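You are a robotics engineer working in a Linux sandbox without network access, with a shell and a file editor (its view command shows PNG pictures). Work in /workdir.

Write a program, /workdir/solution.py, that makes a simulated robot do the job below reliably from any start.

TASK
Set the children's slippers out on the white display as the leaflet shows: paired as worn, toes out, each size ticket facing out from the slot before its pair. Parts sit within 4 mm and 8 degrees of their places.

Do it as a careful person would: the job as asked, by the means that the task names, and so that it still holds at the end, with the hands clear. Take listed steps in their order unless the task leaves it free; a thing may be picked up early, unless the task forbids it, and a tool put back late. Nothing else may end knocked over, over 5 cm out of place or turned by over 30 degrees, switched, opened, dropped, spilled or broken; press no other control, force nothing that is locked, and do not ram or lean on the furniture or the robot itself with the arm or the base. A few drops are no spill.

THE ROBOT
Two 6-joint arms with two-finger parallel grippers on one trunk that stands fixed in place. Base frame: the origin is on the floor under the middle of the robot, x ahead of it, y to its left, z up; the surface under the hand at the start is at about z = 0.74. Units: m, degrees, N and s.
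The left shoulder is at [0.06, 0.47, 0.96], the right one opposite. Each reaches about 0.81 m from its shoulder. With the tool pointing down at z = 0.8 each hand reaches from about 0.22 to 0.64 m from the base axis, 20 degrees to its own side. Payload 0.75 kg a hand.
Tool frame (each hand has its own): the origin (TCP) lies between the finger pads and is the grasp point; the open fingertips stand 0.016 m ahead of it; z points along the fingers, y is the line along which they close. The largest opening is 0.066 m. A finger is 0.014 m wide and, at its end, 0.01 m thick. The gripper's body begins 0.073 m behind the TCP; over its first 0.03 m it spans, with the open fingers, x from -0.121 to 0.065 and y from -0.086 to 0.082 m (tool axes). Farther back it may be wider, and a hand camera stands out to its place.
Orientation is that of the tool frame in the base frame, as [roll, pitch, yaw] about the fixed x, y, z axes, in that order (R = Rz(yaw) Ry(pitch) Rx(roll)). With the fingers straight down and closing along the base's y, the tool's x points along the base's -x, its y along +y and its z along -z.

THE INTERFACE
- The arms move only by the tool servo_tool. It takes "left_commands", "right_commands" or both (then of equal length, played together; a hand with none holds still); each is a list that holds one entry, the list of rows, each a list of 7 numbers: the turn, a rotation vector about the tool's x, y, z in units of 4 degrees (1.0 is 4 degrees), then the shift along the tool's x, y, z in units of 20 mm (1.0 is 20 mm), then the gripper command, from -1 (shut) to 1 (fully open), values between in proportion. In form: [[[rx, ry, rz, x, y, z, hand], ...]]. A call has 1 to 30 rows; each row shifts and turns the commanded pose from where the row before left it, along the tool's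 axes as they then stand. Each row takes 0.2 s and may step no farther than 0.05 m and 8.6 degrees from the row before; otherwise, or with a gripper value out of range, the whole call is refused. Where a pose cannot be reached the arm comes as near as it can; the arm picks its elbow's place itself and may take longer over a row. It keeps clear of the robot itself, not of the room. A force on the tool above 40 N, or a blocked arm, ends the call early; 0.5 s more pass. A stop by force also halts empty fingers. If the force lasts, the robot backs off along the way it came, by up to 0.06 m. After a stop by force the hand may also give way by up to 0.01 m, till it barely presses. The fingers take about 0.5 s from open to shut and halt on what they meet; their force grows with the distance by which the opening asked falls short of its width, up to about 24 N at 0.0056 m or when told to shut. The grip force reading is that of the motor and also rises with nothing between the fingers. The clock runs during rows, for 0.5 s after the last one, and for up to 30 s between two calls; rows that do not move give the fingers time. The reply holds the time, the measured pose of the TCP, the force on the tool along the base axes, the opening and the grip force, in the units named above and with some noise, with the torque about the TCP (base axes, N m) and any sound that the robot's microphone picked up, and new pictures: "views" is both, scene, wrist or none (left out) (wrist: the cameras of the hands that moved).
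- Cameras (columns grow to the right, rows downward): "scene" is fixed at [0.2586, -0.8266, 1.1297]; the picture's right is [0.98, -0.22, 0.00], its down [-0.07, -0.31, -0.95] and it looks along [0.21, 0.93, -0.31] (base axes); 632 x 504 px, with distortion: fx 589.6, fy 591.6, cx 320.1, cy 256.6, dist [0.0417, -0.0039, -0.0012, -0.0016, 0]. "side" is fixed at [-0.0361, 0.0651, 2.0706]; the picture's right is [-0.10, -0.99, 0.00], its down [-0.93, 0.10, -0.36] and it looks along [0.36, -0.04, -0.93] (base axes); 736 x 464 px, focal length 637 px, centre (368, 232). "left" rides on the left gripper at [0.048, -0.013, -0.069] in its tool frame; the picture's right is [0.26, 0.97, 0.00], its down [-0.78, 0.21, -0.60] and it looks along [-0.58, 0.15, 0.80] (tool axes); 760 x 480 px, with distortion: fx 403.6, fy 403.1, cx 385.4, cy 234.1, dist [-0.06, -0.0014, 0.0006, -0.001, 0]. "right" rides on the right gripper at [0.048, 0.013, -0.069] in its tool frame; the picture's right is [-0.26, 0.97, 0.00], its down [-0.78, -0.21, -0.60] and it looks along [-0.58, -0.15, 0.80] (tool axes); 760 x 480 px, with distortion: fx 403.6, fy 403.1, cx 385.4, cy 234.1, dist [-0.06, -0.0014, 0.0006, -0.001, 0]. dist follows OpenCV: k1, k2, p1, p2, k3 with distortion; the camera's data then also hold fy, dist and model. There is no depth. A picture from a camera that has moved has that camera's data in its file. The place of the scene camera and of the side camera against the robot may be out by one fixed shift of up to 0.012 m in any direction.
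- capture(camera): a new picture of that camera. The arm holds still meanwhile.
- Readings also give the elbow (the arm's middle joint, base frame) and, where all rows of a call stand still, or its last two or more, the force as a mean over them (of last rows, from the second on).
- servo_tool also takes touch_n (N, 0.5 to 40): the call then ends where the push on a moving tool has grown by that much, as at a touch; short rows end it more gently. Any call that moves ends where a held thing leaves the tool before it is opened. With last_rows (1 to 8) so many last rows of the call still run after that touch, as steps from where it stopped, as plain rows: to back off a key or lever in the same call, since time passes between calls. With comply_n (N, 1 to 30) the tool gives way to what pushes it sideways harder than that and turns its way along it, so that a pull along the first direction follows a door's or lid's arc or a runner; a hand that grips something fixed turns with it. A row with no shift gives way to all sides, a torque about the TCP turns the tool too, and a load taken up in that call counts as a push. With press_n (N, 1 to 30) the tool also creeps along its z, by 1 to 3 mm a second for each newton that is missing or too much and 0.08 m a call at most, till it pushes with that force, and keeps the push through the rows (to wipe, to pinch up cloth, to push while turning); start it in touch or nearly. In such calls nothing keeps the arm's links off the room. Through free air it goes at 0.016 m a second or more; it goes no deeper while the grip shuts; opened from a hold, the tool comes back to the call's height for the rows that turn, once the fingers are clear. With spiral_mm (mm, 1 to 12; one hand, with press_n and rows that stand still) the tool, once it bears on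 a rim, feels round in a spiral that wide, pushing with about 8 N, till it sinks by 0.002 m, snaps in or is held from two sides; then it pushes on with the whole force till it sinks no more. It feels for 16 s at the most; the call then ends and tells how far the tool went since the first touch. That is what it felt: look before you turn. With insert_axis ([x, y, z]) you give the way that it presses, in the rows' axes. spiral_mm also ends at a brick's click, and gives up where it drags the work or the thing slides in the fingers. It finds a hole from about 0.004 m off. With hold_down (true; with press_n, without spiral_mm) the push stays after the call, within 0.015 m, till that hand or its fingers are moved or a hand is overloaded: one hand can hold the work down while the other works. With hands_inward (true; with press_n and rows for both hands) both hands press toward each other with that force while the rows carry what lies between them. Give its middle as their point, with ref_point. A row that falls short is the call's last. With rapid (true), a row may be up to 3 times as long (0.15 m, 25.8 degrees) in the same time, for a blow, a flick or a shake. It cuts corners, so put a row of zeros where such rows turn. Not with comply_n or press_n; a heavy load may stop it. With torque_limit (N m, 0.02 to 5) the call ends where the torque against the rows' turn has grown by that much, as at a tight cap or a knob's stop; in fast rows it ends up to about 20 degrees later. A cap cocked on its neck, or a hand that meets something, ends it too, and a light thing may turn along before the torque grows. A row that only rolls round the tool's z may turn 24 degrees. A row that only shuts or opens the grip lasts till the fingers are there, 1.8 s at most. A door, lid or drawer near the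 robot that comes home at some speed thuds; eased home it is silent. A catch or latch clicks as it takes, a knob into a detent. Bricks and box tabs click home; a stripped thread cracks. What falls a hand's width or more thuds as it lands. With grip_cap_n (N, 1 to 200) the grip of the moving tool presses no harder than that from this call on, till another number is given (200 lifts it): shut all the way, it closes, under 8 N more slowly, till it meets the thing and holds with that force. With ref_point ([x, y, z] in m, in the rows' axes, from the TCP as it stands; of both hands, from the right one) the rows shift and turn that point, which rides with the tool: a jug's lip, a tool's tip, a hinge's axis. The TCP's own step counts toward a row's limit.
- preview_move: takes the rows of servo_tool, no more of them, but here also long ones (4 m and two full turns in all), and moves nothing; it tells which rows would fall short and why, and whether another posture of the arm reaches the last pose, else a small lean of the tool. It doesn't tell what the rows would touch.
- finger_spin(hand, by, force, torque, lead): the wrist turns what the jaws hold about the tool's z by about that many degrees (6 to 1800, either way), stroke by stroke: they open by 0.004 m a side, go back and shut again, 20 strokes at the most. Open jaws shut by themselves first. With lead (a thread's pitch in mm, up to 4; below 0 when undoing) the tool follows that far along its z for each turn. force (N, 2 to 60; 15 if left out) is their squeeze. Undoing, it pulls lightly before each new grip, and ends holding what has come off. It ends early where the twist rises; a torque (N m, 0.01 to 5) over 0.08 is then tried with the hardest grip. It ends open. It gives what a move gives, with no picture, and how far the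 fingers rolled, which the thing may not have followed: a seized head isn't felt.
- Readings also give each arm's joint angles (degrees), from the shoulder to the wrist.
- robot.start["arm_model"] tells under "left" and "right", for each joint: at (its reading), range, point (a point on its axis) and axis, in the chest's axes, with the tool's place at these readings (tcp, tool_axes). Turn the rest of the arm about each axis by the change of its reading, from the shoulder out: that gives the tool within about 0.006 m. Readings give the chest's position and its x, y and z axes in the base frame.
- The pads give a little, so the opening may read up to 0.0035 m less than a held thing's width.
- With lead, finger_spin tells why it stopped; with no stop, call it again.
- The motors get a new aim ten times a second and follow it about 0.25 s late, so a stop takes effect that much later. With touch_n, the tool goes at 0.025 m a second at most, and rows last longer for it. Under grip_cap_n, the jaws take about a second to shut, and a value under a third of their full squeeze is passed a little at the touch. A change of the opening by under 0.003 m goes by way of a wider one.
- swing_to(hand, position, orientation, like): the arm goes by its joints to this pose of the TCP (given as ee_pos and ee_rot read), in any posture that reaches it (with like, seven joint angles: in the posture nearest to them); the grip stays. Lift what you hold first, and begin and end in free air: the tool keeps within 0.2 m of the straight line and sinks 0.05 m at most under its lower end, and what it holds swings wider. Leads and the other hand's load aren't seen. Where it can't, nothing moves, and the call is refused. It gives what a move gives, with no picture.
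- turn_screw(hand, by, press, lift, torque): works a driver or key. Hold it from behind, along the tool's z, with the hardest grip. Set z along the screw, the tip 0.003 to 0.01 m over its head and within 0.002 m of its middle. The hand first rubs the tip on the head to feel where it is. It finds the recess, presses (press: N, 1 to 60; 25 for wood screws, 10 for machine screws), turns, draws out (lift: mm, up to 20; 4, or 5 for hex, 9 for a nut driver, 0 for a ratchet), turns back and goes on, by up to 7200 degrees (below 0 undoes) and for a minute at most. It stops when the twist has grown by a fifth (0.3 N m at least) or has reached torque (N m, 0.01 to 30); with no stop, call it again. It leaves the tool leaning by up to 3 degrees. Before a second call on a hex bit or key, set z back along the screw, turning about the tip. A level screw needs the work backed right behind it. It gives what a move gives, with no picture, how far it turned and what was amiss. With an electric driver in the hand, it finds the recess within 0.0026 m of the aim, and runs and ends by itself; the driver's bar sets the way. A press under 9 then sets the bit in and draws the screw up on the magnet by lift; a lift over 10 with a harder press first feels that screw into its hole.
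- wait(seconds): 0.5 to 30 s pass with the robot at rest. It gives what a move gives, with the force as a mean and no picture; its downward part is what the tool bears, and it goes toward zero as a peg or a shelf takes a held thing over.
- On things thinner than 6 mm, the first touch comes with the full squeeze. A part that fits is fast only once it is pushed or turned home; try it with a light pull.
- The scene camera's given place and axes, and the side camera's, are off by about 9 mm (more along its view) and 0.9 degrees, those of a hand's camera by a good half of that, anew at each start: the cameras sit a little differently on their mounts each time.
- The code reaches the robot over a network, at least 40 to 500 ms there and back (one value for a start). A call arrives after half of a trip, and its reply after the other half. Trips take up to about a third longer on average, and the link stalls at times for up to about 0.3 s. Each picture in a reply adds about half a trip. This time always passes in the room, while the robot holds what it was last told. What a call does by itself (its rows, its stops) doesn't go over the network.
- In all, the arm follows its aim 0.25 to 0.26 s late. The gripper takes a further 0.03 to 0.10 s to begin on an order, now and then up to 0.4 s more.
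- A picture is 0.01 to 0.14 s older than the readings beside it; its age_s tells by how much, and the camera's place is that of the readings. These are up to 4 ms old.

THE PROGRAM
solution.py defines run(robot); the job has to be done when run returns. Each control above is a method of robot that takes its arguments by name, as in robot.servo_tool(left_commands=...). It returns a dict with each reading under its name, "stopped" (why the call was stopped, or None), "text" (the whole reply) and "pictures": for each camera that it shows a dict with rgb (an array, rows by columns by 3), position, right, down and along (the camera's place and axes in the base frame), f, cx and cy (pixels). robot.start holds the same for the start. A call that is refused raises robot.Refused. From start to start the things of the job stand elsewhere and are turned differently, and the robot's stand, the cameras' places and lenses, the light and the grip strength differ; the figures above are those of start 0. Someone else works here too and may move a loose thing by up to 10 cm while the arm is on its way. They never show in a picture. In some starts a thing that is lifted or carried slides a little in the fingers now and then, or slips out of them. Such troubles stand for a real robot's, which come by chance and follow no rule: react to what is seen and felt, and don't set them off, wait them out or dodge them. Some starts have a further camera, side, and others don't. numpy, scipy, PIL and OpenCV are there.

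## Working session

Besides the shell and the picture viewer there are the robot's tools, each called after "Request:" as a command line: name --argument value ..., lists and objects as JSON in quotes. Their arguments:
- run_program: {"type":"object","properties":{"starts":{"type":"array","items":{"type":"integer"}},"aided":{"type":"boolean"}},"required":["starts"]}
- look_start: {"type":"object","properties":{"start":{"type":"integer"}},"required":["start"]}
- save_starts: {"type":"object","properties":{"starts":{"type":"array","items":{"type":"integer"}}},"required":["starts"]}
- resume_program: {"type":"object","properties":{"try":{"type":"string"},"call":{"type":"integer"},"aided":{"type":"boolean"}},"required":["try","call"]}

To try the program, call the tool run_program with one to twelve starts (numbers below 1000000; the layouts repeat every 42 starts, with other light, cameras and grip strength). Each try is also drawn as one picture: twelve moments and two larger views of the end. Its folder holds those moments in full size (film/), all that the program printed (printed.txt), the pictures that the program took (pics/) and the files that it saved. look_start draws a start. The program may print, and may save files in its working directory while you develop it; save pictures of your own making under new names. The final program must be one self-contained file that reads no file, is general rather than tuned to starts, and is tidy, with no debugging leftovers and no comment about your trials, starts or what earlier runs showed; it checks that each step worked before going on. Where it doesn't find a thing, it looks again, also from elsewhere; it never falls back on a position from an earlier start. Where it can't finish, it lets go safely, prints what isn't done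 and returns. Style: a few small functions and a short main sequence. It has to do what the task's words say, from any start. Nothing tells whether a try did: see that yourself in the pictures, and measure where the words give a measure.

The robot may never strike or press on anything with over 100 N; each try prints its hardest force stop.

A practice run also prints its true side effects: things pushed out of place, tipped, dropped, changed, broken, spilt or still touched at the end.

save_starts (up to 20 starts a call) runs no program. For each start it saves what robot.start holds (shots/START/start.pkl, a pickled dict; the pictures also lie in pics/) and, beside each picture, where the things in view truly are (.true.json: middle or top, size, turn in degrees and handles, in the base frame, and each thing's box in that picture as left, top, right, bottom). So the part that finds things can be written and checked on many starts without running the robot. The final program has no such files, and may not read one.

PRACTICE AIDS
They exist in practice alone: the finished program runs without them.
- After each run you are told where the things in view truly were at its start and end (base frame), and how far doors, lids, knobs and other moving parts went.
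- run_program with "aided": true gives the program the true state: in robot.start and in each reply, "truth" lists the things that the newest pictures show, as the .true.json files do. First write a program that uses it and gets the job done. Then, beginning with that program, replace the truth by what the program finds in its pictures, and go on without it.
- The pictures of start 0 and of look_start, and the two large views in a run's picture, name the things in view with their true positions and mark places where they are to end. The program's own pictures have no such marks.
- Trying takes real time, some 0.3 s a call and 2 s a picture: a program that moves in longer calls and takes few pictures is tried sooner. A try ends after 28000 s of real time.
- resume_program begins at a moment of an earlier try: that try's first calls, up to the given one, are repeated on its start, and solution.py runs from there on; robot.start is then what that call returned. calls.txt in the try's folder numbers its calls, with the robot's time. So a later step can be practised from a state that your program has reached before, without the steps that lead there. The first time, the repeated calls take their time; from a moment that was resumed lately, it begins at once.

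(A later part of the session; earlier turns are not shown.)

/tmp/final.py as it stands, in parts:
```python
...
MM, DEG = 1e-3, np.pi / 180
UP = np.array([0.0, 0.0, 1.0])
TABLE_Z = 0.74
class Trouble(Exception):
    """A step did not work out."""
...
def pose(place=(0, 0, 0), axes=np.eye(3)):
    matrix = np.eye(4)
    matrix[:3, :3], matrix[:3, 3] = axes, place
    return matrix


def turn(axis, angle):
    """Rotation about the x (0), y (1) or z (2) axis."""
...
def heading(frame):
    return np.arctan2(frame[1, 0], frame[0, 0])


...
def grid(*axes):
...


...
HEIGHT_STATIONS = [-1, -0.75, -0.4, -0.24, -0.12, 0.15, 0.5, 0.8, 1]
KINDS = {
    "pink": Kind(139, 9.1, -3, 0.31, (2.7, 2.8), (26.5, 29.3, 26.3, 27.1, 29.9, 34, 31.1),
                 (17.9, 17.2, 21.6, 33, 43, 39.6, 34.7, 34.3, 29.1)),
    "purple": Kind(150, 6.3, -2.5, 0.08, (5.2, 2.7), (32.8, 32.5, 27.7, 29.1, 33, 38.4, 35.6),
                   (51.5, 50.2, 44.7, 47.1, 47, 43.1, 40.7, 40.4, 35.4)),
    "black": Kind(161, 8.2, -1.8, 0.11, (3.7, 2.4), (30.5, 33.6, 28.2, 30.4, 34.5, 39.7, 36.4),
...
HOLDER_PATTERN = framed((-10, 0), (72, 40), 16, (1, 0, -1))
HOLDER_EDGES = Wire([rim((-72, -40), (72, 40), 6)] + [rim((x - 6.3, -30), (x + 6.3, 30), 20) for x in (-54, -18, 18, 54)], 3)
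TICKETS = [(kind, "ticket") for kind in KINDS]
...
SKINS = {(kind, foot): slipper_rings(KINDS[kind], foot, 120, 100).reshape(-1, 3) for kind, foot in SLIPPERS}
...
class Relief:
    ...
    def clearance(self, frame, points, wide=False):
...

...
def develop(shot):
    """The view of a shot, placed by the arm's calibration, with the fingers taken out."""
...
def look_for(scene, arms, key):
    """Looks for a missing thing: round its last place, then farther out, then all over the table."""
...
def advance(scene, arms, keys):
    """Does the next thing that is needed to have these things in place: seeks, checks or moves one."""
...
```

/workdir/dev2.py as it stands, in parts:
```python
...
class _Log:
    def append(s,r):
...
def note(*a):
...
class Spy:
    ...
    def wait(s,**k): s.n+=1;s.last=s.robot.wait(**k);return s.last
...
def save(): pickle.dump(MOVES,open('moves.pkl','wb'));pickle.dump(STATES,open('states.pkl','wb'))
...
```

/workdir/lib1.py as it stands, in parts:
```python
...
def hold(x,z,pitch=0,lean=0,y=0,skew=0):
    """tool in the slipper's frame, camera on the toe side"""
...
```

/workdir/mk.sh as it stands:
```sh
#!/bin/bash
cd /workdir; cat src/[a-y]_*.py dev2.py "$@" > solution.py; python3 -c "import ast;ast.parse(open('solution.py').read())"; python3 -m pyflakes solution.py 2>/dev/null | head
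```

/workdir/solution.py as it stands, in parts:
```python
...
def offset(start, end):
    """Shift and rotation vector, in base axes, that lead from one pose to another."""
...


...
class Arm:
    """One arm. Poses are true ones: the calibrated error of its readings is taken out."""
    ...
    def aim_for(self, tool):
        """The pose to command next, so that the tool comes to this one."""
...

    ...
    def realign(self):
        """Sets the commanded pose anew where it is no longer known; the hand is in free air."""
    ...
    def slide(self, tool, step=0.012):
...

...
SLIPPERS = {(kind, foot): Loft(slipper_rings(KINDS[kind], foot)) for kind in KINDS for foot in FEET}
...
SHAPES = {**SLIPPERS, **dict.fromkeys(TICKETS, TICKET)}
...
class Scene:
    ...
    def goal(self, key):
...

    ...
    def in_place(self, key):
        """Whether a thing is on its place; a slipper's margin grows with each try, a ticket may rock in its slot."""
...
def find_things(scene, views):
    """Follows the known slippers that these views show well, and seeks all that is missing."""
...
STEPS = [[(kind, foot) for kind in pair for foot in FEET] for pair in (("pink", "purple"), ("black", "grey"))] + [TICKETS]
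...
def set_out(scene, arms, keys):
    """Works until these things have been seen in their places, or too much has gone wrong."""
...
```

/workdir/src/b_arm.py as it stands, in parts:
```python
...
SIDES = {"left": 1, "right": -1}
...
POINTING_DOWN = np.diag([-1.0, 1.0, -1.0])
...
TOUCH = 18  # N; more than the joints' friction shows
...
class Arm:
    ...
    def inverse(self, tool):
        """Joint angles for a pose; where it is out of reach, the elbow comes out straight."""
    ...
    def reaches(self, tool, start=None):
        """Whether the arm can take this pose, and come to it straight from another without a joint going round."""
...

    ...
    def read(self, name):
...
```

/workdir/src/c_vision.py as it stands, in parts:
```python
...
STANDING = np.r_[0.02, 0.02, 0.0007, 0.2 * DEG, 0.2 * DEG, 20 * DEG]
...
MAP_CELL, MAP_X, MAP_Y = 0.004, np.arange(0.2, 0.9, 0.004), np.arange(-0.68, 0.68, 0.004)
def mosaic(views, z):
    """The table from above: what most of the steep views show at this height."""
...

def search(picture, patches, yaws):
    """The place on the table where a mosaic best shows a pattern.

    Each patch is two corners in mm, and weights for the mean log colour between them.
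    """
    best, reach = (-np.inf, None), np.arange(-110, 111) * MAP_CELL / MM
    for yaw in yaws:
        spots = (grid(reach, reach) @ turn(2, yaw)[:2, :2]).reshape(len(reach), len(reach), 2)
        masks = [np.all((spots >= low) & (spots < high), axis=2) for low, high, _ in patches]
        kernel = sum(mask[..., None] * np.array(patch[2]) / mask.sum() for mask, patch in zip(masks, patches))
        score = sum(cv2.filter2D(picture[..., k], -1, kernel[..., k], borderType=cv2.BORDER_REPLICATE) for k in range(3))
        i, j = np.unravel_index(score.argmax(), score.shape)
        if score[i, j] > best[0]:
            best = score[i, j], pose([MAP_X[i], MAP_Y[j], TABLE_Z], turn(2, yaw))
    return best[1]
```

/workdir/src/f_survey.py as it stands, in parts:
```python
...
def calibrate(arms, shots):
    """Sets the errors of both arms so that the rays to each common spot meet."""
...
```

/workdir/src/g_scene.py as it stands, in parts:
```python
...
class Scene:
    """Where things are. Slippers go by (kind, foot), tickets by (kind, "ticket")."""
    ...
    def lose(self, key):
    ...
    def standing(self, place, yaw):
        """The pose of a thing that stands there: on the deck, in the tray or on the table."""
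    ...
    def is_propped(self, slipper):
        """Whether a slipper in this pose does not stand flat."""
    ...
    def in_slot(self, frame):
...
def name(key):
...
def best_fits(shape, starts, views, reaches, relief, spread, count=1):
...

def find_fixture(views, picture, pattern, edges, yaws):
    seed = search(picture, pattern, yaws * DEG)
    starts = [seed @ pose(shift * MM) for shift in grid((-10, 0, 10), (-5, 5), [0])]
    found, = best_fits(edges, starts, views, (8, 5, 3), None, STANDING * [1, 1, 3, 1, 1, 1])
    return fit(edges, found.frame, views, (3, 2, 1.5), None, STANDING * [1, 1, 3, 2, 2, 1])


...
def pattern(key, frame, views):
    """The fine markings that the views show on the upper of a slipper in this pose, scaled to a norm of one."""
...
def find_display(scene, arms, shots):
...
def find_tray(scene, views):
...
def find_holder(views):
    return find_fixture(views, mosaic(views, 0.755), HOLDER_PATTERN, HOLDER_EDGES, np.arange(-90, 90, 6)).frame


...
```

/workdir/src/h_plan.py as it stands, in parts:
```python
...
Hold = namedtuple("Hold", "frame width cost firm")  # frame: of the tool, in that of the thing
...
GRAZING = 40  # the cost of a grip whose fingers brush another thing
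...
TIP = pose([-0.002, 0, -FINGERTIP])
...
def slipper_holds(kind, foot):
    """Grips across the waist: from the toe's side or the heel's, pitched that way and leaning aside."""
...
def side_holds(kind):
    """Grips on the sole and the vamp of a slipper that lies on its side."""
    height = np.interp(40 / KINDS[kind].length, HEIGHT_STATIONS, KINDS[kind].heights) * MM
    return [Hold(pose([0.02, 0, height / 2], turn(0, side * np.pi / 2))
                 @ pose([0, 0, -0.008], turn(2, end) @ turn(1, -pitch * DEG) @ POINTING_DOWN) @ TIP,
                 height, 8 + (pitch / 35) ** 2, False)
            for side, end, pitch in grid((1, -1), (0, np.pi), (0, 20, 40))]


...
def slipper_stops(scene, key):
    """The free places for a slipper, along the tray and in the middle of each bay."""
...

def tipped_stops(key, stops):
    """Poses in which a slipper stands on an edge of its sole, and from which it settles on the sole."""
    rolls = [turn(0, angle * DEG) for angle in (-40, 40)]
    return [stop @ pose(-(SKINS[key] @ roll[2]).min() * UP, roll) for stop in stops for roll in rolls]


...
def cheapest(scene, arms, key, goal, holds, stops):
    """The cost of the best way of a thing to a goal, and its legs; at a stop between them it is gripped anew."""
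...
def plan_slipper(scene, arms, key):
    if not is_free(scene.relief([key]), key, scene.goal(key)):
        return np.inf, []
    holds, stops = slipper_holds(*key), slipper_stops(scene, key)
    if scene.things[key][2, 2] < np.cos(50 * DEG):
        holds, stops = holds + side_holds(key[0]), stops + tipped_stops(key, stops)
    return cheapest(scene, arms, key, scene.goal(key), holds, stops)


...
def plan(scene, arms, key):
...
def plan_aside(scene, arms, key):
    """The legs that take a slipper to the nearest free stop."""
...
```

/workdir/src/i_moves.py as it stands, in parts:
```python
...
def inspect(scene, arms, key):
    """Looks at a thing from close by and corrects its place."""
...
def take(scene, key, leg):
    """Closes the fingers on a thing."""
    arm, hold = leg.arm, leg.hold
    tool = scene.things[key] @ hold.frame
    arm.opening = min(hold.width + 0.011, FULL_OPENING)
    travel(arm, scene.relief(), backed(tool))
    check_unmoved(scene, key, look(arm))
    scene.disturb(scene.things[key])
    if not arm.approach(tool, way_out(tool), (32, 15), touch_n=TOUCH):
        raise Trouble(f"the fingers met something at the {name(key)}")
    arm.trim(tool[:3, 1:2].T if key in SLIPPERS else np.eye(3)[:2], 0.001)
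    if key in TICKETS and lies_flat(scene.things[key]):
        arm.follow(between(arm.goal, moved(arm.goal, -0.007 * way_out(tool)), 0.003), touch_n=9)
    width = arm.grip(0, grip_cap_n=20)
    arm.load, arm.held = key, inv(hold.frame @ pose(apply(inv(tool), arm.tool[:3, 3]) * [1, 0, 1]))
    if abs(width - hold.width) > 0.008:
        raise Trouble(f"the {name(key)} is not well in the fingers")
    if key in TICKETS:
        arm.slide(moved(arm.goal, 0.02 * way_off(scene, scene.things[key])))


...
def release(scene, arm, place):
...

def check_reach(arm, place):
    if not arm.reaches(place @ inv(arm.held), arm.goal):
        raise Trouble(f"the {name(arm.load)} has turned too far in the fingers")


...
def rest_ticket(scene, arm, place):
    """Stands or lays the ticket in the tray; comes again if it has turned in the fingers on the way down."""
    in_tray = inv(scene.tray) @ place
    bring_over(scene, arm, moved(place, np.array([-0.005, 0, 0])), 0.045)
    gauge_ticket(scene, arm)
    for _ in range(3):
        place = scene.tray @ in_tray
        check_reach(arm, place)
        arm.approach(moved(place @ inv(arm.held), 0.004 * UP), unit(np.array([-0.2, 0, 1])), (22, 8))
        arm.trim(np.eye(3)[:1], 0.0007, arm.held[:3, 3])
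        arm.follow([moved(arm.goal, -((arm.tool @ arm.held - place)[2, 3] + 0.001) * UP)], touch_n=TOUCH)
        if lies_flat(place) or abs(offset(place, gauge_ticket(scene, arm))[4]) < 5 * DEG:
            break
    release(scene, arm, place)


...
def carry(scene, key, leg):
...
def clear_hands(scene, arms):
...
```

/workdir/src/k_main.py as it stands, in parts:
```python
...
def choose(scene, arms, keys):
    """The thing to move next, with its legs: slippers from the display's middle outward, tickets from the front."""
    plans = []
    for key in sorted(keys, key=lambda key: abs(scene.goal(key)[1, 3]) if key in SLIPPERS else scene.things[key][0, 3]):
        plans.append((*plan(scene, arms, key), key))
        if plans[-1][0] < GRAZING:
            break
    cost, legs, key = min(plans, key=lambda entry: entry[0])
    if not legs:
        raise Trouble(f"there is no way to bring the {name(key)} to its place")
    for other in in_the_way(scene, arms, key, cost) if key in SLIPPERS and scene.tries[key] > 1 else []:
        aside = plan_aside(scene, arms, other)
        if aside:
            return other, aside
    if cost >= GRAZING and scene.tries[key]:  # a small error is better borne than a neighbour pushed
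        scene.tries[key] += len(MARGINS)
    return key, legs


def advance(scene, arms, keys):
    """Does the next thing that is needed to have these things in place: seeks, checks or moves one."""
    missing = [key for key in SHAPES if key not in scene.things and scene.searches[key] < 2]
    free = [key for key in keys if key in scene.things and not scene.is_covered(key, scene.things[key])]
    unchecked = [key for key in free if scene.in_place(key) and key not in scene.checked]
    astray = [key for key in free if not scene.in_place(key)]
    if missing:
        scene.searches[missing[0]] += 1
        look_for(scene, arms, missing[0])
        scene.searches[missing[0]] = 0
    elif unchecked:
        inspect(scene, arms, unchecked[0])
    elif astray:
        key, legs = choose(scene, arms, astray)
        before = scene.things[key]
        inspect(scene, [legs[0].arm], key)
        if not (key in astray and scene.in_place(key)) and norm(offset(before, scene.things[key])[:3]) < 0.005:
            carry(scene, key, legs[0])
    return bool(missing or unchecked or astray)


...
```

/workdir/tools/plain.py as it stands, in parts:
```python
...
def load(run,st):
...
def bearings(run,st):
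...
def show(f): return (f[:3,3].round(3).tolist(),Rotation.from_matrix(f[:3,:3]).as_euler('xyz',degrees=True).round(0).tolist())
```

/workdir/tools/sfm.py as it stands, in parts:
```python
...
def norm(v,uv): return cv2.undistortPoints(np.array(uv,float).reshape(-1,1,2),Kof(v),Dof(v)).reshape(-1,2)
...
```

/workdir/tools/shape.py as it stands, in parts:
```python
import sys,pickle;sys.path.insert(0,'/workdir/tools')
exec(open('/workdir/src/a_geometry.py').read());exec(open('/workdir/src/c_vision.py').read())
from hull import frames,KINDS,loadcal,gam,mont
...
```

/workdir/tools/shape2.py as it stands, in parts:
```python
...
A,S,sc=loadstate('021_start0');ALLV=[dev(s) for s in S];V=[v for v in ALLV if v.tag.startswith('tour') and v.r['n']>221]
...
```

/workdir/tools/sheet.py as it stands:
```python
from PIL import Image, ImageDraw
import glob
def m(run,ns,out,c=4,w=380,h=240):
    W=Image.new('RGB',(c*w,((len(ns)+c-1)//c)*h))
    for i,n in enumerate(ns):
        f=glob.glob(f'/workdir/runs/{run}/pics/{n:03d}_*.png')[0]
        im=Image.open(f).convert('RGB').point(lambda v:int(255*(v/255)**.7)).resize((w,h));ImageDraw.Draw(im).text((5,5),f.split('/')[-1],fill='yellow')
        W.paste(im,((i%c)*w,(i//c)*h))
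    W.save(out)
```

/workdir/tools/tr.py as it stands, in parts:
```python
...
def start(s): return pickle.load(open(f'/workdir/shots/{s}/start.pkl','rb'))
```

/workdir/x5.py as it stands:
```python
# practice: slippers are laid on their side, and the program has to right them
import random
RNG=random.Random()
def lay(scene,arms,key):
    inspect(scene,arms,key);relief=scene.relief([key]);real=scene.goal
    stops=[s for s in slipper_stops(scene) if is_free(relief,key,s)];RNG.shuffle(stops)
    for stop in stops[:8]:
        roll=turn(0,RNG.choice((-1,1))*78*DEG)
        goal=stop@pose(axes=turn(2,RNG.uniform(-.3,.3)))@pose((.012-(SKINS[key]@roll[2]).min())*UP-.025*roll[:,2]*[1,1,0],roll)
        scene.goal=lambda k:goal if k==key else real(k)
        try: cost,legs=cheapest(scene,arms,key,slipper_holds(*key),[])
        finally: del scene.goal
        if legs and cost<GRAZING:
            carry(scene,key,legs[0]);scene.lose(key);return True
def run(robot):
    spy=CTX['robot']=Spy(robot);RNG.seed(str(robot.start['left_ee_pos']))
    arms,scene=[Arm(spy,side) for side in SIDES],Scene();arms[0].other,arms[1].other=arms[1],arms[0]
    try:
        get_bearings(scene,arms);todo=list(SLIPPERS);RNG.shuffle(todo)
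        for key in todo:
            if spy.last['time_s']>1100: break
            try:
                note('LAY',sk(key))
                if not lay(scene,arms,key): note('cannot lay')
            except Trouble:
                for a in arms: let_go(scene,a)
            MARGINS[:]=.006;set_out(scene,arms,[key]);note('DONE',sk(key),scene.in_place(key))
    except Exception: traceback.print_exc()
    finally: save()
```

```bash
cd /workdir
cat > /tmp/cal.py <<'E'
exec(open('/workdir/tools/plain.py').read())
cv2.setNumThreads(1)
runs=sorted(d for r in('034','035','036','037') for d in glob.glob(f'/workdir/runs/{r}_start*'))
for d in runs[int(sys.argv[1])::2]:
    run,st=os.path.basename(d).split('_start');st=int(st)
    if os.path.exists(d+'/cal.pkl') or not os.path.exists(f'/workdir/shots/{st}/start.pkl'): continue
    t=time.time();A,S=load(run,st);shots=list(S.values())[:26];scene=Scene()
    calibrate(A,shots);find_display(scene,A,shots);V=[develop(s) for s in shots];find_tray(scene,V);scene.holder=find_holder(V)
    pickle.dump(([a.errors for a in A],[a.white for a in A],scene.__dict__),open(d+'/cal.pkl','wb'))
    print(st,show(scene.holder),round(time.time()-t),flush=True)
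E
for i in 0 1; do OMP_NUM_THREADS=1 OPENBLAS_NUM_THREADS=1 python3 /tmp/cal.py $i > /tmp/cal$i.txt 2>&1 & done; wait; cat /tmp/cal0.txt /tmp/cal1.txt
```

```text
120 ([0.711, -0.347, 0.736], [-0.0, 1.0, -5.0]) 22
67 ([0.622, -0.317, 0.736], [0.0, 0.0, -5.0]) 23
70 ([0.689, -0.335, 0.736], [0.0, 0.0, 11.0]) 19
73 ([0.654, -0.406, 0.741], [0.0, 0.0, -14.0]) 17
75 ([0.622, -0.336, 0.745], [-0.0, -0.0, 22.0]) 16
77 ([0.61, -0.333, 0.742], [-0.0, -0.0, -4.0]) 17
101 ([0.634, -0.356, 0.738], [-0.0, -0.0, -1.0]) 17
80 ([0.643, -0.352, 0.738], [0.0, 0.0, 15.0]) 19
86 ([0.675, -0.307, 0.742], [0.0, -0.0, 28.0]) 18
105 ([0.656, -0.319, 0.736], [-0.0, 0.0, 2.0]) 20
162 ([0.712, -0.348, 0.738], [-0.0, 0.0, -6.0]) 21
91 ([0.595, -0.628, 0.74], [0.0, -0.0, -23.0]) 19
64 ([0.63, -0.349, 0.737], [-0.0, -0.0, 17.0]) 22
68 ([0.607, -0.311, 0.742], [0.0, -0.0, -5.0]) 23
74 ([0.677, -0.378, 0.742], [0.0, 0.0, 3.0]) 19
76 ([0.715, -0.329, 0.738], [-0.0, -0.0, 30.0]) 18
79 ([0.706, -0.366, 0.739], [-0.0, 0.0, 4.0]) 16
111 ([0.669, -0.345, 0.741], [0.0, 0.0, -5.0]) 17
81 ([0.642, -0.316, 0.738], [-0.0, -0.0, 14.0]) 18
87 ([0.676, -0.364, 0.733], [-0.0, 0.0, -9.0]) 19
107 ([0.698, -0.423, 0.742], [0.0, 0.0, -8.0]) 18
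90 ([0.626, -0.465, 0.737], [0.0, 0.0, -3.0]) 18
99 ([0.7, -0.424, 0.741], [-0.0, 0.0, -13.0]) 22
```

```bash
cd /workdir && python3 - <<'E'
def sub(f,a,b):
    s=open(f).read();assert s.count(a)==1,(f,a,s.count(a));open(f,'w').write(s.replace(a,b))
# B: several seeds
sub('src/c_vision.py','''def search(picture, patches, yaws):
    """The place on the table where a mosaic best shows a pattern.
''','''def search(picture, patches, yaws, count):
    """The places on the table, well apart, where a mosaic best shows a pattern.
''')
sub('src/c_vision.py','''    best, reach = (-np.inf, None), np.arange(-110, 111) * MAP_CELL / MM
''','''    scores, places, reach = [], [], np.arange(-110, 111) * MAP_CELL / MM
''')
sub('src/c_vision.py','''        score = sum(cv2.filter2D(picture[..., k], -1, kernel[..., k], borderType=cv2.BORDER_REPLICATE) for k in range(3))
        i, j = np.unravel_index(score.argmax(), score.shape)
        if score[i, j] > best[0]:
            best = score[i, j], pose([MAP_X[i], MAP_Y[j], TABLE_Z], turn(2, yaw))
    return best[1]
''','''        scores.append(sum(cv2.filter2D(picture[..., k], -1, kernel[..., k], borderType=cv2.BORDER_REPLICATE) for k in range(3)))
    scores = np.array(scores)
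    for _ in range(count):
        k, i, j = np.unravel_index(scores.argmax(), scores.shape)
        places.append(pose([MAP_X[i], MAP_Y[j], TABLE_Z], turn(2, yaws[k])))
        scores[:, np.hypot(MAP_X[:, None] - MAP_X[i], MAP_Y - MAP_Y[j]) < 0.08] = -np.inf
    return places
''')
sub('src/g_scene.py','''def find_fixture(views, picture, pattern, edges, yaws):
    seed = search(picture, pattern, yaws * DEG)
    starts = [seed @ pose(shift * MM) for shift in grid((-10, 0, 10), (-5, 5), [0])]
''','''def find_fixture(views, picture, pattern, edges, yaws, candidates=1):
    seeds = search(picture, pattern, yaws * DEG, candidates)
    starts = [seed @ pose(shift * MM) for seed in seeds for shift in grid((-10, 0, 10), (-5, 5), [0])]
''')
sub('src/g_scene.py','HOLDER_EDGES, np.arange(-90, 90, 6)).frame','HOLDER_EDGES, np.arange(-90, 90, 6), 4).frame')
E
cat >> tools/plain.py <<'E'
def calibrated(run,st):
    A,S=load(run,st);scene=Scene();e,w,d=pickle.load(open(f'/workdir/runs/{run}_start{st}/cal.pkl','rb'));scene.__dict__.update(d)
    for a,x,y in zip(A,e,w): a.errors,a.white=x,y
    return A,S,scene
def plain_runs(): return [(os.path.basename(os.path.dirname(f)).split('_start')[0],int(os.path.dirname(f).split('_start')[1])) for f in sorted(glob.glob('/workdir/runs/*/cal.pkl'))]
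E
cat > /tmp/h.py <<'E'
exec(open('/workdir/tools/plain.py').read())
cv2.setNumThreads(1)
for run,st in plain_runs()[int(sys.argv[1])::2]:
    A,S,scene=calibrated(run,st);V=[develop(s) for s in list(S.values())[:26]];t=time.time()
    seeds=search(mosaic(V,.755),HOLDER_PATTERN,np.arange(-90,90,6)*DEG,4);out=[]
    for seed in seeds:
        starts=[seed@pose(s*MM) for s in grid((-10,0,10),(-5,5),[0])]
        f,=best_fits(HOLDER_EDGES,starts,V,(8,5,3),None,STANDING*[1,1,3,1,1,1]);out.append((round(f.support,2),f.frame[:2,3].round(2).tolist()))
    print(st,out,round(time.time()-t),flush=True)
E
for i in 0 1; do OMP_NUM_THREADS=1 OPENBLAS_NUM_THREADS=1 python3 /tmp/h.py $i > /tmp/h$i.txt 2>&1 & done; wait; cat /tmp/h0.txt /tmp/h1.txt | sed 's/np.float64//g'
```

```text
120 [((0.68), [0.71, -0.35]), ((0.29), [0.39, 0.33]), ((0.26), [0.38, -0.04]), ((0.31), [0.37, -0.33])] 4
67 [((0.7), [0.62, -0.32]), ((0.25), [0.45, -0.28]), ((0.29), [0.34, -0.29]), ((0.21), [0.43, 0.38])] 3
70 [((0.68), [0.69, -0.34]), ((0.22), [0.42, 0.33]), ((0.31), [0.43, -0.34]), ((0.26), [0.35, 0.36])] 3
74 [((0.65), [0.68, -0.38]), ((0.24), [0.43, 0.27]), ((0.27), [0.44, -0.37]), ((0.27), [0.32, 0.27])] 4
76 [((0.71), [0.71, -0.33]), ((0.25), [0.36, 0.37]), ((0.23), [0.43, 0.33]), ((0.31), [0.42, -0.35])] 4
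79 [((0.66), [0.71, -0.37]), ((0.35), [0.35, 0.33]), ((0.29), [0.33, -0.04]), ((0.28), [0.43, -0.32])] 4
111 [((0.74), [0.67, -0.35]), ((0.17), [0.55, -0.62]), ((0.16), [0.47, 0.24]), ((0.32), [0.36, 0.33])] 4
81 [((0.73), [0.64, -0.32]), ((0.22), [0.43, 0.33]), ((0.28), [0.43, -0.33]), ((0.31), [0.32, -0.33])] 3
87 [((0.67), [0.67, -0.36]), ((0.23), [0.37, 0.36]), ((0.22), [0.44, 0.33]), ((0.3), [0.34, -0.34])] 3
107 [((0.69), [0.7, -0.42]), ((0.29), [0.33, -0.42]), ((0.26), [0.42, 0.25]), ((0.22), [0.46, -0.41])] 3
90 [((0.63), [0.63, -0.46]), ((0.3), [0.34, 0.24]), ((0.33), [0.33, -0.41]), ((0.29), [0.44, 0.24])] 4
99 [((0.7), [0.7, -0.42]), ((0.26), [0.42, -0.43]), ((0.27), [0.44, 0.22]), ((0.27), [0.43, 0.14])] 4
64 [((0.72), [0.63, -0.35]), ((0.25), [0.43, 0.35]), ((0.31), [0.43, -0.33]), ((0.33), [0.32, -0.32])] 4
68 [((0.74), [0.61, -0.31]), ((0.23), [0.37, 0.37]), ((0.31), [0.44, -0.35]), ((0.31), [0.32, -0.33])] 3
73 [((0.73), [0.65, -0.41]), ((0.14), [0.49, -0.68]), ((0.31), [0.34, 0.27]), ((0.25), [0.34, -0.38])] 4
75 [((0.7), [0.62, -0.34]), ((0.23), [0.36, 0.38]), ((0.19), [0.49, -0.68]), ((0.24), [0.44, -0.33])] 4
77 [((0.72), [0.61, -0.33]), ((0.22), [0.43, 0.34]), ((0.35), [0.32, -0.03]), ((0.31), [0.32, -0.32])] 4
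101 [((0.73), [0.63, -0.36]), ((0.27), [0.44, 0.33]), ((0.28), [0.33, -0.33]), ((0.35), [0.32, 0.33])] 3
80 [((0.66), [0.64, -0.35]), ((0.21), [0.38, 0.38]), ((0.3), [0.34, -0.04]), ((0.31), [0.43, -0.33])] 4
86 [((0.69), [0.67, -0.31]), ((0.2), [0.5, -0.69]), ((0.23), [0.36, 0.37]), ((0.28), [0.33, 0.25])] 3
105 [((0.7), [0.66, -0.32]), ((0.2), [0.56, -0.62]), ((0.32), [0.39, 0.39]), ((0.3), [0.38, -0.28])] 3
162 [((0.68), [0.71, -0.35]), ((0.31), [0.39, 0.33]), ((0.26), [0.38, -0.04]), ((0.33), [0.37, -0.33])] 4
91 [((0.29), [0.6, -0.63]), ((0.71), [0.63, -0.29]), ((0.18), [0.49, 0.38]), ((0.34), [0.37, -0.28])] 3
```

```bash
cd /workdir && python3 - <<'E'
def sub(f,a,b):
    s=open(f).read();assert s.count(a)==1,(f,a,s.count(a));open(f,'w').write(s.replace(a,b))
# D
sub('src/h_plan.py','''    """Grips on the sole and the vamp of a slipper that lies on its side."""
    height = np.interp(40 / KINDS[kind].length, HEIGHT_STATIONS, KINDS[kind].heights) * MM
    return [Hold(pose([0.02, 0, height / 2], turn(0, side * np.pi / 2))
                 @ pose([0, 0, -0.008], turn(2, end) @ turn(1, -pitch * DEG) @ POINTING_DOWN) @ TIP,
                 height, 8 + (pitch / 35) ** 2, False)
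            for side, end, pitch in grid((1, -1), (0, np.pi), (0, 20, 40))]
''','''    """Grips on the sole and the vamp of a slipper that lies on its side; the deeper past its middle, the better."""
    height = np.interp(40 / KINDS[kind].length, HEIGHT_STATIONS, KINDS[kind].heights) * MM
    return [Hold(pose([0.02, 0, height / 2], turn(0, side * np.pi / 2))
                 @ pose([0, 0, -depth * MM], turn(2, end) @ turn(1, -pitch * DEG) @ POINTING_DOWN) @ TIP,
                 height, 8 + (pitch / 35) ** 2 + ((8 - depth) / 8) ** 2, False)
            for side, depth, end, pitch in grid((1, -1), (8, 0, -8, -16), (0, np.pi), (0, 20, 40))]
''')
sub('src/h_plan.py','''def tipped_stops(key, stops):
    """Poses in which a slipper stands on an edge of its sole, and from which it settles on the sole."""
    rolls = [turn(0, angle * DEG) for angle in (-40, 40)]
    return [stop @ pose(-(SKINS[key] @ roll[2]).min() * UP, roll) for stop in stops for roll in rolls]
''','''def tipped_stops(scene, key, stops):
    """Free poses in which a slipper stands on an edge of its sole, and from which it settles on the sole."""
    rolls, relief = [turn(0, angle * DEG) for angle in (-40, 40)], scene.relief([key])
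    tipped = [stop @ pose(-(SKINS[key] @ roll[2]).min() * UP, roll) for stop in stops for roll in rolls]
    return [stop for stop in tipped if relief.clearance(stop, SKINS[key]) > -0.003]
''')
sub('src/h_plan.py','stops + tipped_stops(key, stops)','stops + tipped_stops(scene, key, stops)')
sub('src/i_moves.py','''touch_n=TOUCH)
    release(scene, arm, place)


def gauge_ticket''','''touch_n=TOUCH)
    release(scene, arm, scene.standing(place[:3, 3], heading(place)))


def gauge_ticket''')
# E
sub('src/i_moves.py','''def check_reach(arm, place):
    if not arm.reaches(place @ inv(arm.held), arm.goal):
        raise Trouble(f"the {name(arm.load)} has turned too far in the fingers")
''','''def within_reach(arm, places):
    """The first of these places to which the arm can bring a ticket as it now sits in the fingers."""
    for place in places:
        if arm.reaches(place @ inv(arm.held), arm.goal):
            return place
    raise Trouble(f"the {name(arm.load)} has turned too far in the fingers")
''')
sub('src/i_moves.py','''        place = scene.tray @ in_tray
        check_reach(arm, place)
''','''        place = within_reach(arm, [scene.tray @ pose([0, y * SIDES[arm.side], 0]) @ in_tray for y in np.arange(0, 0.11, 0.02)])
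''')
sub('src/i_moves.py','''        check_reach(arm, place)
''','''        within_reach(arm, [place])
''')
# A
sub('src/k_main.py','''    if not legs:
        raise''','''    if not legs:
        for other in keys:  # their poses may have been misjudged: they are sought anew
            scene.lose(other)
        raise''')
# F
sub('src/k_main.py','''    if missing:
''','''    loose = any(key in TICKETS and not scene.in_slot(scene.things[key]) for key in astray)  # it may hide a slotted one
    if missing:
''')
sub('src/k_main.py','    elif unchecked:\n','    elif unchecked and not loose:\n')
E
cat > /tmp/b.py <<'E'
exec(open('/workdir/tools/plain.py').read())
A,S,scene=calibrated('037',91);scene.__dict__.update(pickle.load(open('/tmp/sc91.pkl','rb')))
key=('black','left');t=time.time();c,legs=plan(scene,A,key);print(c,time.time()-t)
for l in legs: print(l.arm.side,round(l.hold.cost,1),show(l.hold.frame),show(l.place),(l.arm.inverse(l.place@l.hold.frame)/DEG).round(0))
E
python3 /tmp/b.py
```

```text
30.832201734208027 9.180207967758179
left 12.0 ([0.022, 0.026, 0.023], [-90.0, 0.0, -180.0]) ([0.432, 0.406, 0.76], [40.0, 0.0, -0.0]) [ 13.  37. 107. -54.  66.  51.]
left 0.1 ([-0.005, -0.001, 0.043], [-174.0, 0.0, 0.0]) ([0.431, 0.346, 0.76], [-40.0, -0.0, 180.0]) [-35.  38.  93.  29.  72. -49.]
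left 5.0 ([0.012, -0.011, 0.039], [-142.0, 35.0, 24.0]) ([0.656, 0.01, 0.768], [0.0, -0.0, -178.0]) [-40.  67.  40.  23.  26. -71.]
```

```bash
cd /workdir && rm -f runs/037_start91/off.pkl && cat > /tmp/st.py <<'E'
exec(open('/workdir/tools/plain.py').read())
A,S,scene=bearings('037',91)
print(show(scene.holder),[(k[0],show(scene.things[k])) for k in TICKETS if k in scene.things])
key=('black','left')
for k in SLIPPERS:
    if k[0] in('pink','purple'): scene.things[k]=scene.goal(k);scene.checked.add(k);scene.tries[k]=1
scene.lose(key)
find_things(scene,[develop(S[n]) for n in (363,366,369,373)])
print(len(scene.things),show(scene.things[key]))
pickle.dump(([a.errors for a in A],[a.white for a in A],scene.__dict__),open('/workdir/sc91.pkl','wb'))
E
python3 /tmp/st.py
cat > x6.py <<'E'


def resumed(robot,st,f):
    class F: start=pickle.load(open(f'/workdir/shots/{st}/start.pkl','rb'))
    spy=CTX['robot']=Spy(robot);arms=[Arm(F,s) for s in SIDES];arms[0].other,arms[1].other=arms[1],arms[0]
    e,w,d=pickle.load(open(f,'rb'));scene=Scene();scene.__dict__.update(d)
    r=spy.wait(seconds=.5)
    for a,x,y in zip(arms,e,w):
        a.robot,a.reply,a.errors,a.white=spy,r,x,y;a.goal=a.tool;a.aim=a.aim_for(a.tool);a.adrift=True;a.realign()
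    if norm(offset(arms[1].goal,arms[1].home))<.08: arms[1].slide(arms[1].home)
    return scene,arms
def run(robot):
    try:
        scene,arms=resumed(robot,91,'/workdir/sc91.pkl')
        set_out(scene,arms,[('black','left')])
        for count in (1,2): set_out(scene,arms,sum(STEPS[:count+1],[]))
        print([name(k) for k in SHAPES if not scene.in_place(k)])
    except Exception: traceback.print_exc()
    finally: save()
E
./mk.sh x6.py
```

```text
([0.629, -0.286, 0.738], [0.0, 0.0, -11.0]) [('pink', ([0.647, -0.29, 0.745], [0.0, 0.0, -12.0])), ('purple', ([0.576, -0.276, 0.745], [0.0, 0.0, -11.0])), ('black', ([0.683, -0.296, 0.744], [0.0, 0.0, -11.0])), ('grey', ([0.612, -0.283, 0.745], [0.0, 0.0, -12.0]))]
12 ([0.467, 0.35, 0.772], [102.0, -3.0, 69.0])
```

Request:
resume_program --try "037_start91" --call 333 --aided false

```text
start 91: the program ran to its end; ended at 1477 s after 467 calls; force stops 0; side effects: none; picture: runs/040_start91/film.png
truly, at the start (base frame, m): small right-foot pink mule middle [0.431, 0.303, 0.765], turned -96.0 degrees; small left-foot pink mule middle [0.428, 0.012, 0.765], turned 95.0 degrees; pink size ticket middle [0.645, -0.291, 0.767], turned -101.0 degrees; small right-foot purple rabbit slipper middle [0.426, -0.182, 0.768], turned 84.0 degrees; small left-foot purple rabbit slipper middle [0.429, 0.109, 0.768], turned -87.0 degrees; purple size ticket middle [0.574, -0.277, 0.767], turned -101.0 degrees; small right-foot black cat slipper middle [0.427, -0.085, 0.769], turned -94.0 degrees; small left-foot black cat slipper middle [0.419, 0.391, 0.77], turned 88.0 degrees; black size ticket middle [0.68, -0.299, 0.767], turned -101.0 degrees; small right-foot grey bear slipper middle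 [0.43, 0.206, 0.773], turned 87.0 degrees; small left-foot grey bear slipper middle [0.425, -0.279, 0.773], turned -89.0 degrees; grey size ticket middle [0.61, -0.284, 0.767], turned -101.0 degrees; long carton tray middle [0.428, 0.06, 0.753], turned -91.0 degrees; red-dot baby slipper middle [0.41, 0.525, 0.756], turned -87.0 degrees; ticket holder middle [0.627, -0.288, 0.75], turned -101.0 degrees
truly, at the end (base frame, m): small right-foot pink mule middle [0.655, 0.4, 0.791], turned -95.0 degrees; small left-foot pink mule middle [0.655, 0.326, 0.791], turned -83.0 degrees; pink size ticket middle [0.557, 0.363, 0.765], turned -90.0 degrees; small right-foot purple rabbit slipper middle [0.654, 0.243, 0.794], turned -94.0 degrees; small left-foot purple rabbit slipper middle [0.656, 0.168, 0.794], turned -87.0 degrees; purple size ticket middle [0.556, 0.204, 0.765], turned -90.0 degrees; small right-foot black cat slipper middle [0.656, 0.085, 0.795], turned -93.0 degrees; small left-foot black cat slipper middle [0.657, 0.01, 0.796], turned -88.0 degrees; black size ticket middle [0.556, 0.047, 0.765], turned -90.0 degrees; small right-foot grey bear slipper middle [0.656, -0.075, 0.799], turned -92.0 degrees; small left-foot grey bear slipper middle [0.655, -0.15, 0.799], turned -88.0 degrees; grey size ticket middle [0.556, -0.112, 0.765], turned -90.0 degrees; long carton tray middle [0.431, 0.061, 0.753], turned -90.0 degrees; green scent jar middle [0.45, -0.59, 0.77], turned -91.0 degrees; yellow scent wick middle [0.46, -0.5, 0.762], turned 90.0 degrees; ticket holder middle [0.626, -0.288, 0.75], turned -102.0 degrees
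truly, parts that move: pink gift box right inner wall turns from 90 (shut) to 0 (open) degrees: 0 at the start, 0 to 0 on the way, 0 at the end; pink gift box right wall top turns from 90 (shut) to 0 (open) degrees: 0 at the start, 0 to 0 on the way, 0 at the end; pink gift box right back ear turns from 90 (shut) to 0 (open) degrees: 0 at the start, 0 to 0 on the way, 0 at the end; pink gift box right outer wall turns from 90 (shut) to 0 (open) degrees: 0 at the start, 0 to 0 on the way, 0 at the end; pink gift box right lid wing turns from 90 (shut) to 0 (open) degrees: 0 at the start, 0 to 0 on the way, 0 at the end
Setback: the left black slipper is not where it was.
[]
```

```bash
cd /workdir; cut -c1-170 runs/040_start91/notes.txt; ls runs/040_start91/pics | grep png | sort -n | head -30 | tr '\n' ' '
```

```text
4 633 12 things
10 648 TROUBLE the left black slipper is not where it was
10 648 look_for blL
22 665   found [0.459 0.355 0.741] tilt 0
25 681   seen blL change [-0.1, -0.3, 0.5, 0.0, 0.0, -0.2]
25 681 carry blL left 0/6 [0.459 0.355 0.742] -> [0.428 0.392 0.742]
41 709   seen blL change [0.4, 0.1, -0.2, 0.0, 0.0, 0.4]
41 709 carry blL left 42/30 [0.429 0.392 0.742] -> [0.656 0.01  0.768]
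63 757   seen blL change [1.4, 1.2, 0.1, -0.0, -0.0, -0.2] ERR [1.4, 1.2, 0.1, -0.0, -0.0, -0.2] True
68 776   seen grR change [-2.1, 0.7, -0.4, 0.0, -0.0, 0.2]
68 776 carry grR left 0/0 [0.428 0.208 0.742] -> [0.427 0.077 0.742]
88 818   seen grR change [-0.7, 1.0, -0.0, 0.0, 0.0, 0.6]
88 818 carry grR right 42/-18 [0.426 0.078 0.742] -> [ 0.656 -0.073  0.769]
111 871   seen blL change [-0.2, -0.2, 0.1, -0.0, -0.0, -0.1] ERR [1.2, 1.1, 0.2, -0.0, -0.0, -0.3] True
117 878   seen grR change [0.4, 0.1, 0.1, 0.0, -0.0, 0.3] ERR [0.4, 0.1, 0.1, 0.0, -0.0, 0.3] True
122 897   seen blR change [-1.8, 0.3, -0.0, -0.0, 0.0, 0.1]
122 897 carry blR left 34/12 [ 0.425 -0.084  0.743] -> [0.656 0.085 0.768]
142 930   seen puL change [0.9, 1.6, -0.0, -0.0, -0.0, 0.0] ERR [0.9, 1.6, -0.0, -0.0, -0.0, 0.0] True
148 937   seen blR change [0.7, 1.3, -0.1, 0.0, -0.0, 0.2] ERR [0.7, 1.3, -0.1, 0.0, -0.0, 0.2] True
154 944   seen blL change [0.6, -0.4, -0.2, 0.0, 0.0, -0.3] ERR [1.8, 0.6, 0.0, -0.0, 0.0, -0.6] True
158 964   seen grL change [-0.2, 0.9, -0.0, 0.0, 0.0, 0.6]
158 964 carry grL right 34/0 [ 0.427 -0.277  0.743] -> [ 0.656 -0.148  0.769]
177 997   seen grR change [-0.0, -0.1, -0.0, -0.0, 0.0, -0.2] ERR [0.4, -0.1, 0.0, 0.0, -0.0, 0.1] True
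183 1005   seen grL change [0.3, -0.8, -0.1, 0.0, 0.0, 0.4] ERR [0.3, -0.8, -0.1, 0.0, 0.0, 0.4] True
189 1013   seen puT change [-0.3, -0.1, -0.5, 0.0, 0.0, 0.1]
189 1013 carry puT right -45/0 [ 0.576 -0.276  0.744] -> [0.515 0.002 0.743]
200 1030     gauge slip [-0.2, 0.1, 0.3, 0.6, -1.9, 0.1] 
205 1036     gauge slip [-0.1, -0.0, 0.3, -0.2, -0.7, 0.1] 
215 1060   seen puT change [1.8, 3.0, 1.8, -0.3, 0.9, -0.2]
215 1060 carry puT left -40/0 [0.517 0.005 0.744] -> [0.556 0.205 0.743]
231 1087     gauge slip [0.2, 0.7, -0.1, -0.0, -0.1, 0.6] 
237 1094     gauge slip [0.1, 0.0, -0.1, -0.0, 0.1, -0.0] mouth [0.9, 0.3, -12.0, -0.2, 0.1, -0.0] 
246 1107   seen puT change [0.9, -0.3, 0.2, -0.0, 0.2, -0.1] ERR [0.9, -0.3, 0.2, -0.0, 0.2, -0.1] True
254 1129   seen grT change [0.5, 0.4, 0.0, 0.0, 0.1, 0.5]
254 1129 carry grT right -25/0 [ 0.612 -0.282  0.744] -> [ 0.556 -0.111  0.744]
268 1148     gauge slip [-0.4, -0.3, -4.4, 0.0, -1.0, 0.2] mouth [-2.5, -0.2, 28.9, 0.0, -0.8, 0.1] 
279 1158     gauge slip [-0.4, 0.0, -0.2, 0.1, 1.1, 0.2] mouth [0.7, 0.3, -11.4, 0.2, 0.6, 0.5] 
288 1170   seen grT change [0.1, 0.1, -0.2, 0.0, -0.0, -0.2] ERR [0.1, 0.1, -0.2, 0.0, -0.0, -0.2] True
294 1178   seen piT change [-1.1, 1.2, 0.5, 0.0, 0.0, 0.3]
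294 1178 carry piT right -45/0 [ 0.645 -0.29   0.744] -> [0.516 0.002 0.743]
306 1197     gauge slip [1.4, -0.3, -3.3, 0.1, -3.1, 0.4] 
311 1203     gauge slip [0.2, -0.1, 0.1, -0.3, -1.0, -0.4] 
321 1228   seen piT change [1.9, 3.2, 1.9, -0.3, 1.2, -0.4]
321 1228 carry piT left -40/0 [0.518 0.005 0.744] -> [0.518 0.242 0.742]
333 1253     gauge slip [0.7, 1.2, 0.4, 1.0, -1.3, 1.0] 
341 1260     gauge slip [0.1, -0.0, 0.1, -0.1, -0.6, -0.4] 
349 1272   seen piT change [-0.1, -6.1, 0.7, -0.2, 6.3, -0.0]
355 1280   seen piT change [-0.1, -0.0, 0.3, 0.0, -0.3, -0.0]
355 1280 carry piT left -25/0 [0.518 0.236 0.743] -> [0.556 0.363 0.742]
369 1296     gauge slip [0.1, -0.0, -7.3, -1.1, -0.0, -0.4] mouth [-0.2, -1.6, 27.1, -1.1, 0.1, -0.1] 
380 1307     gauge slip [-3.4, 0.0, 0.5, -0.1, 4.6, -0.5] mouth [0.1, 0.9, -5.5, -0.3, 3.4, -0.6] the force on the tool changed by as much
390 1322   seen piT change [1.0, 1.1, -0.1, -0.0, -0.2, -0.7] ERR [1.0, 1.1, -0.1, -0.0, -0.2, -0.7] True
396 1331   seen puT change [-0.7, 0.0, 0.5, -0.2, 1.8, -0.4] ERR [0.2, -0.3, 0.7, -0.2, 2.0, -0.5] True
405 1355   seen blT change [1.1, 0.5, 0.2, 0.0, 0.1, 0.3]
405 1355 carry blT right -45/0 [ 0.681 -0.297  0.743] -> [0.519 0.003 0.743]
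416 1374     gauge slip [-0.5, -0.1, 0.5, 0.3, -1.6, -0.1] 
421 1379     gauge slip [0.2, -0.1, -0.1, -0.4, -0.0, -0.8] 
431 1403   seen blT change [2.2, 1.4, 1.7, -0.3, 0.8, 0.4]
431 1403 carry blT left -40/0 [0.52  0.004 0.744] -> [0.556 0.047 0.743]
448 1430     gauge slip [-0.2, 1.0, -0.1, 0.5, 0.4, 0.4] 
454 1437     gauge slip [0.1, -0.1, -0.0, -0.2, -0.2, -0.2] mouth [0.8, 0.1, -9.3, -0.5, -0.4, -0.4] 
467 1477   seen blT change [-0.7, 0.3, 0.8, -0.0, 0.0, -0.3] ERR [-0.7, 0.3, 0.8, -0.0, 0.0, -0.3] True
373_left.png 380_left.png 383_left.png 386_left.png 389_left.png 392_left.png 396_left.png 399_left.png 401_left.png 416_left.png 418_left.png 434_left.png 439_right.png 444_left.png 447_left.png 465_right.png 469_right.png 484_left.png 490_right.png 493_right.png 496_right.png 501_left.png 504_left.png 519_left.png 522_left.png 525_left.png 528_left.png 531_left.png 534_left.png 538_right.png 
```

```bash
cd /workdir; python3 -c "
exec(open('tools/sheet.py').read())
m('040_start91',[373,380,383,386],'/workdir/v/r40_a.png')"
```

```text
(no output)
```

View /workdir/v/r40_a.png

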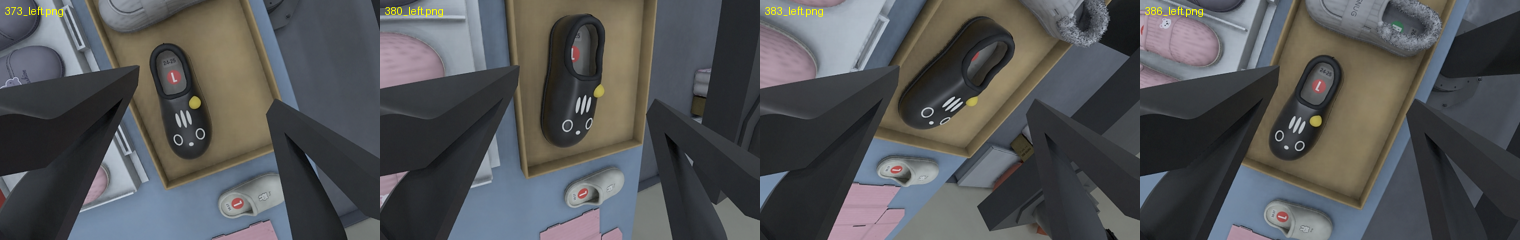

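```bash
cd /workdir && python3 - <<'E'
s=open('x6.py').read()
s=s[:s.index('def run(robot):')]+'''
import random
RNG=random.Random(1)
def lay_plan(scene,arms,key):
    stops=[s for s in slipper_stops(scene,key) if s[2,3]<.755];RNG.shuffle(stops);relief=scene.relief([key])
    for stop in stops[:40]:
        roll=turn(0,RNG.choice((-1,1))*100*DEG)
        goal=stop@pose(axes=turn(2,RNG.uniform(-.3,.3)))@pose((.016-(SKINS[key]@roll[2]).min())*UP-.025*roll[:,2]*[1,1,0],roll)
        if relief.clearance(goal,SKINS[key])<0: continue
        cost,legs=cheapest(scene,arms,key,goal,[h for h in slipper_holds(*key) if abs(h.frame[2,1])>.45],[])
        if legs and cost<GRAZING+20: return legs
_sh=side_holds
def only(depth):
    global side_holds
    side_holds=lambda kind:[h for h,g in zip(_sh(kind),grid((1,-1),(8,0,-8,-16),(0,1),(0,20,40))) if g[1]==depth]
def run(robot):
    try:
        scene,arms=resumed(robot,91,'/workdir/sc91.pkl');bl=('black','left')
        scene.things[bl]=scene.standing(np.array([.459,.355,.74]),heading(scene.things[bl]));scene.lose(bl);look_for(scene,arms,bl)
        t0=time.time()
        for key,depth in PRACTICE:
            if time.time()-t0>1100: break
            try:
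                inspect(scene,arms,key);legs=lay_plan(scene,arms,key);note('LAY',sk(key),depth,bool(legs))
                if not legs: continue
                carry(scene,key,legs[0]);scene.lose(key)
            except Trouble: clear_hands(scene,arms)
            only(depth)
            for _ in range(6):
                try:
                    if key in scene.things and not scene.is_propped(scene.things[key]): inspect(scene,arms,key);break
                    advance(scene,arms,[key])
                except Trouble: clear_hands(scene,arms)
            note('DONE',sk(key),key in scene.things and not scene.is_propped(scene.things[key]))
    except Exception: traceback.print_exc()
    finally: save()
PRACTICE=[(('black','left'),-8),(('grey','right'),-16),(('black','left'),-16),(('purple','right'),-8),(('pink','right'),-8),(('black','left'),8)]
'''
open('x7.py','w').write(s)
E
cat > /tmp/l.py <<'E'
exec(open('/workdir/tools/plain.py').read())
s=open('/workdir/x7.py').read();exec(s[s.index('import random'):])
A,S,scene=bearings('037',91);scene.__dict__.update(pickle.load(open('/workdir/sc91.pkl','rb'))[2]);bl=('black','left')
scene.things[bl]=scene.standing(np.array([.459,.355,.74]),heading(scene.things[bl]))
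for key,d in PRACTICE[:5]:
    t=time.time();legs=lay_plan(scene,A,key);print(key,legs and (legs[0].arm.side,legs[0].hold.cost,show(legs[0].place)),time.time()-t)
E
python3 /tmp/l.py
```

```text
('black', 'left') ('left', np.float64(5.532704081632653), ([0.426, -0.008, 0.793], [-100.0, 0.0, -7.0])) 0.6752002239227295
('grey', 'right') ('left', np.float64(5.0625), ([0.429, 0.037, 0.796], [100.0, -0.0, -180.0])) 0.14110875129699707
('black', 'left') ('left', np.float64(5.180051020408163), ([0.433, -0.038, 0.793], [-100.0, 0.0, 10.0])) 0.34516000747680664
('purple', 'right') None 1.8138148784637451
('pink', 'right') None 1.5728275775909424
```

```bash
cd /workdir && python3 - <<'E'
s=open('x7.py').read()
s=s.replace("inspect(scene,arms,key);legs=lay_plan(scene,arms,key);note","inspect(scene,arms,key)\n                if scene.in_place(key): carry(scene,key,plan_aside(scene,arms,key)[0]);inspect(scene,arms,key)\n                legs=lay_plan(scene,arms,key);note")
s=s.replace("PRACTICE=[(('black','left'),-8),(('grey','right'),-16),(('black','left'),-16),(('purple','right'),-8),(('pink','right'),-8),(('black','left'),8)]","PRACTICE=[(('black','left'),-8),(('grey','right'),-16),(('black','left'),-16),(('pink','right'),-8),(('purple','right'),0)]")
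open('x7.py','w').write(s)
E
./mk.sh x7.py
```

```text
(no output)
```

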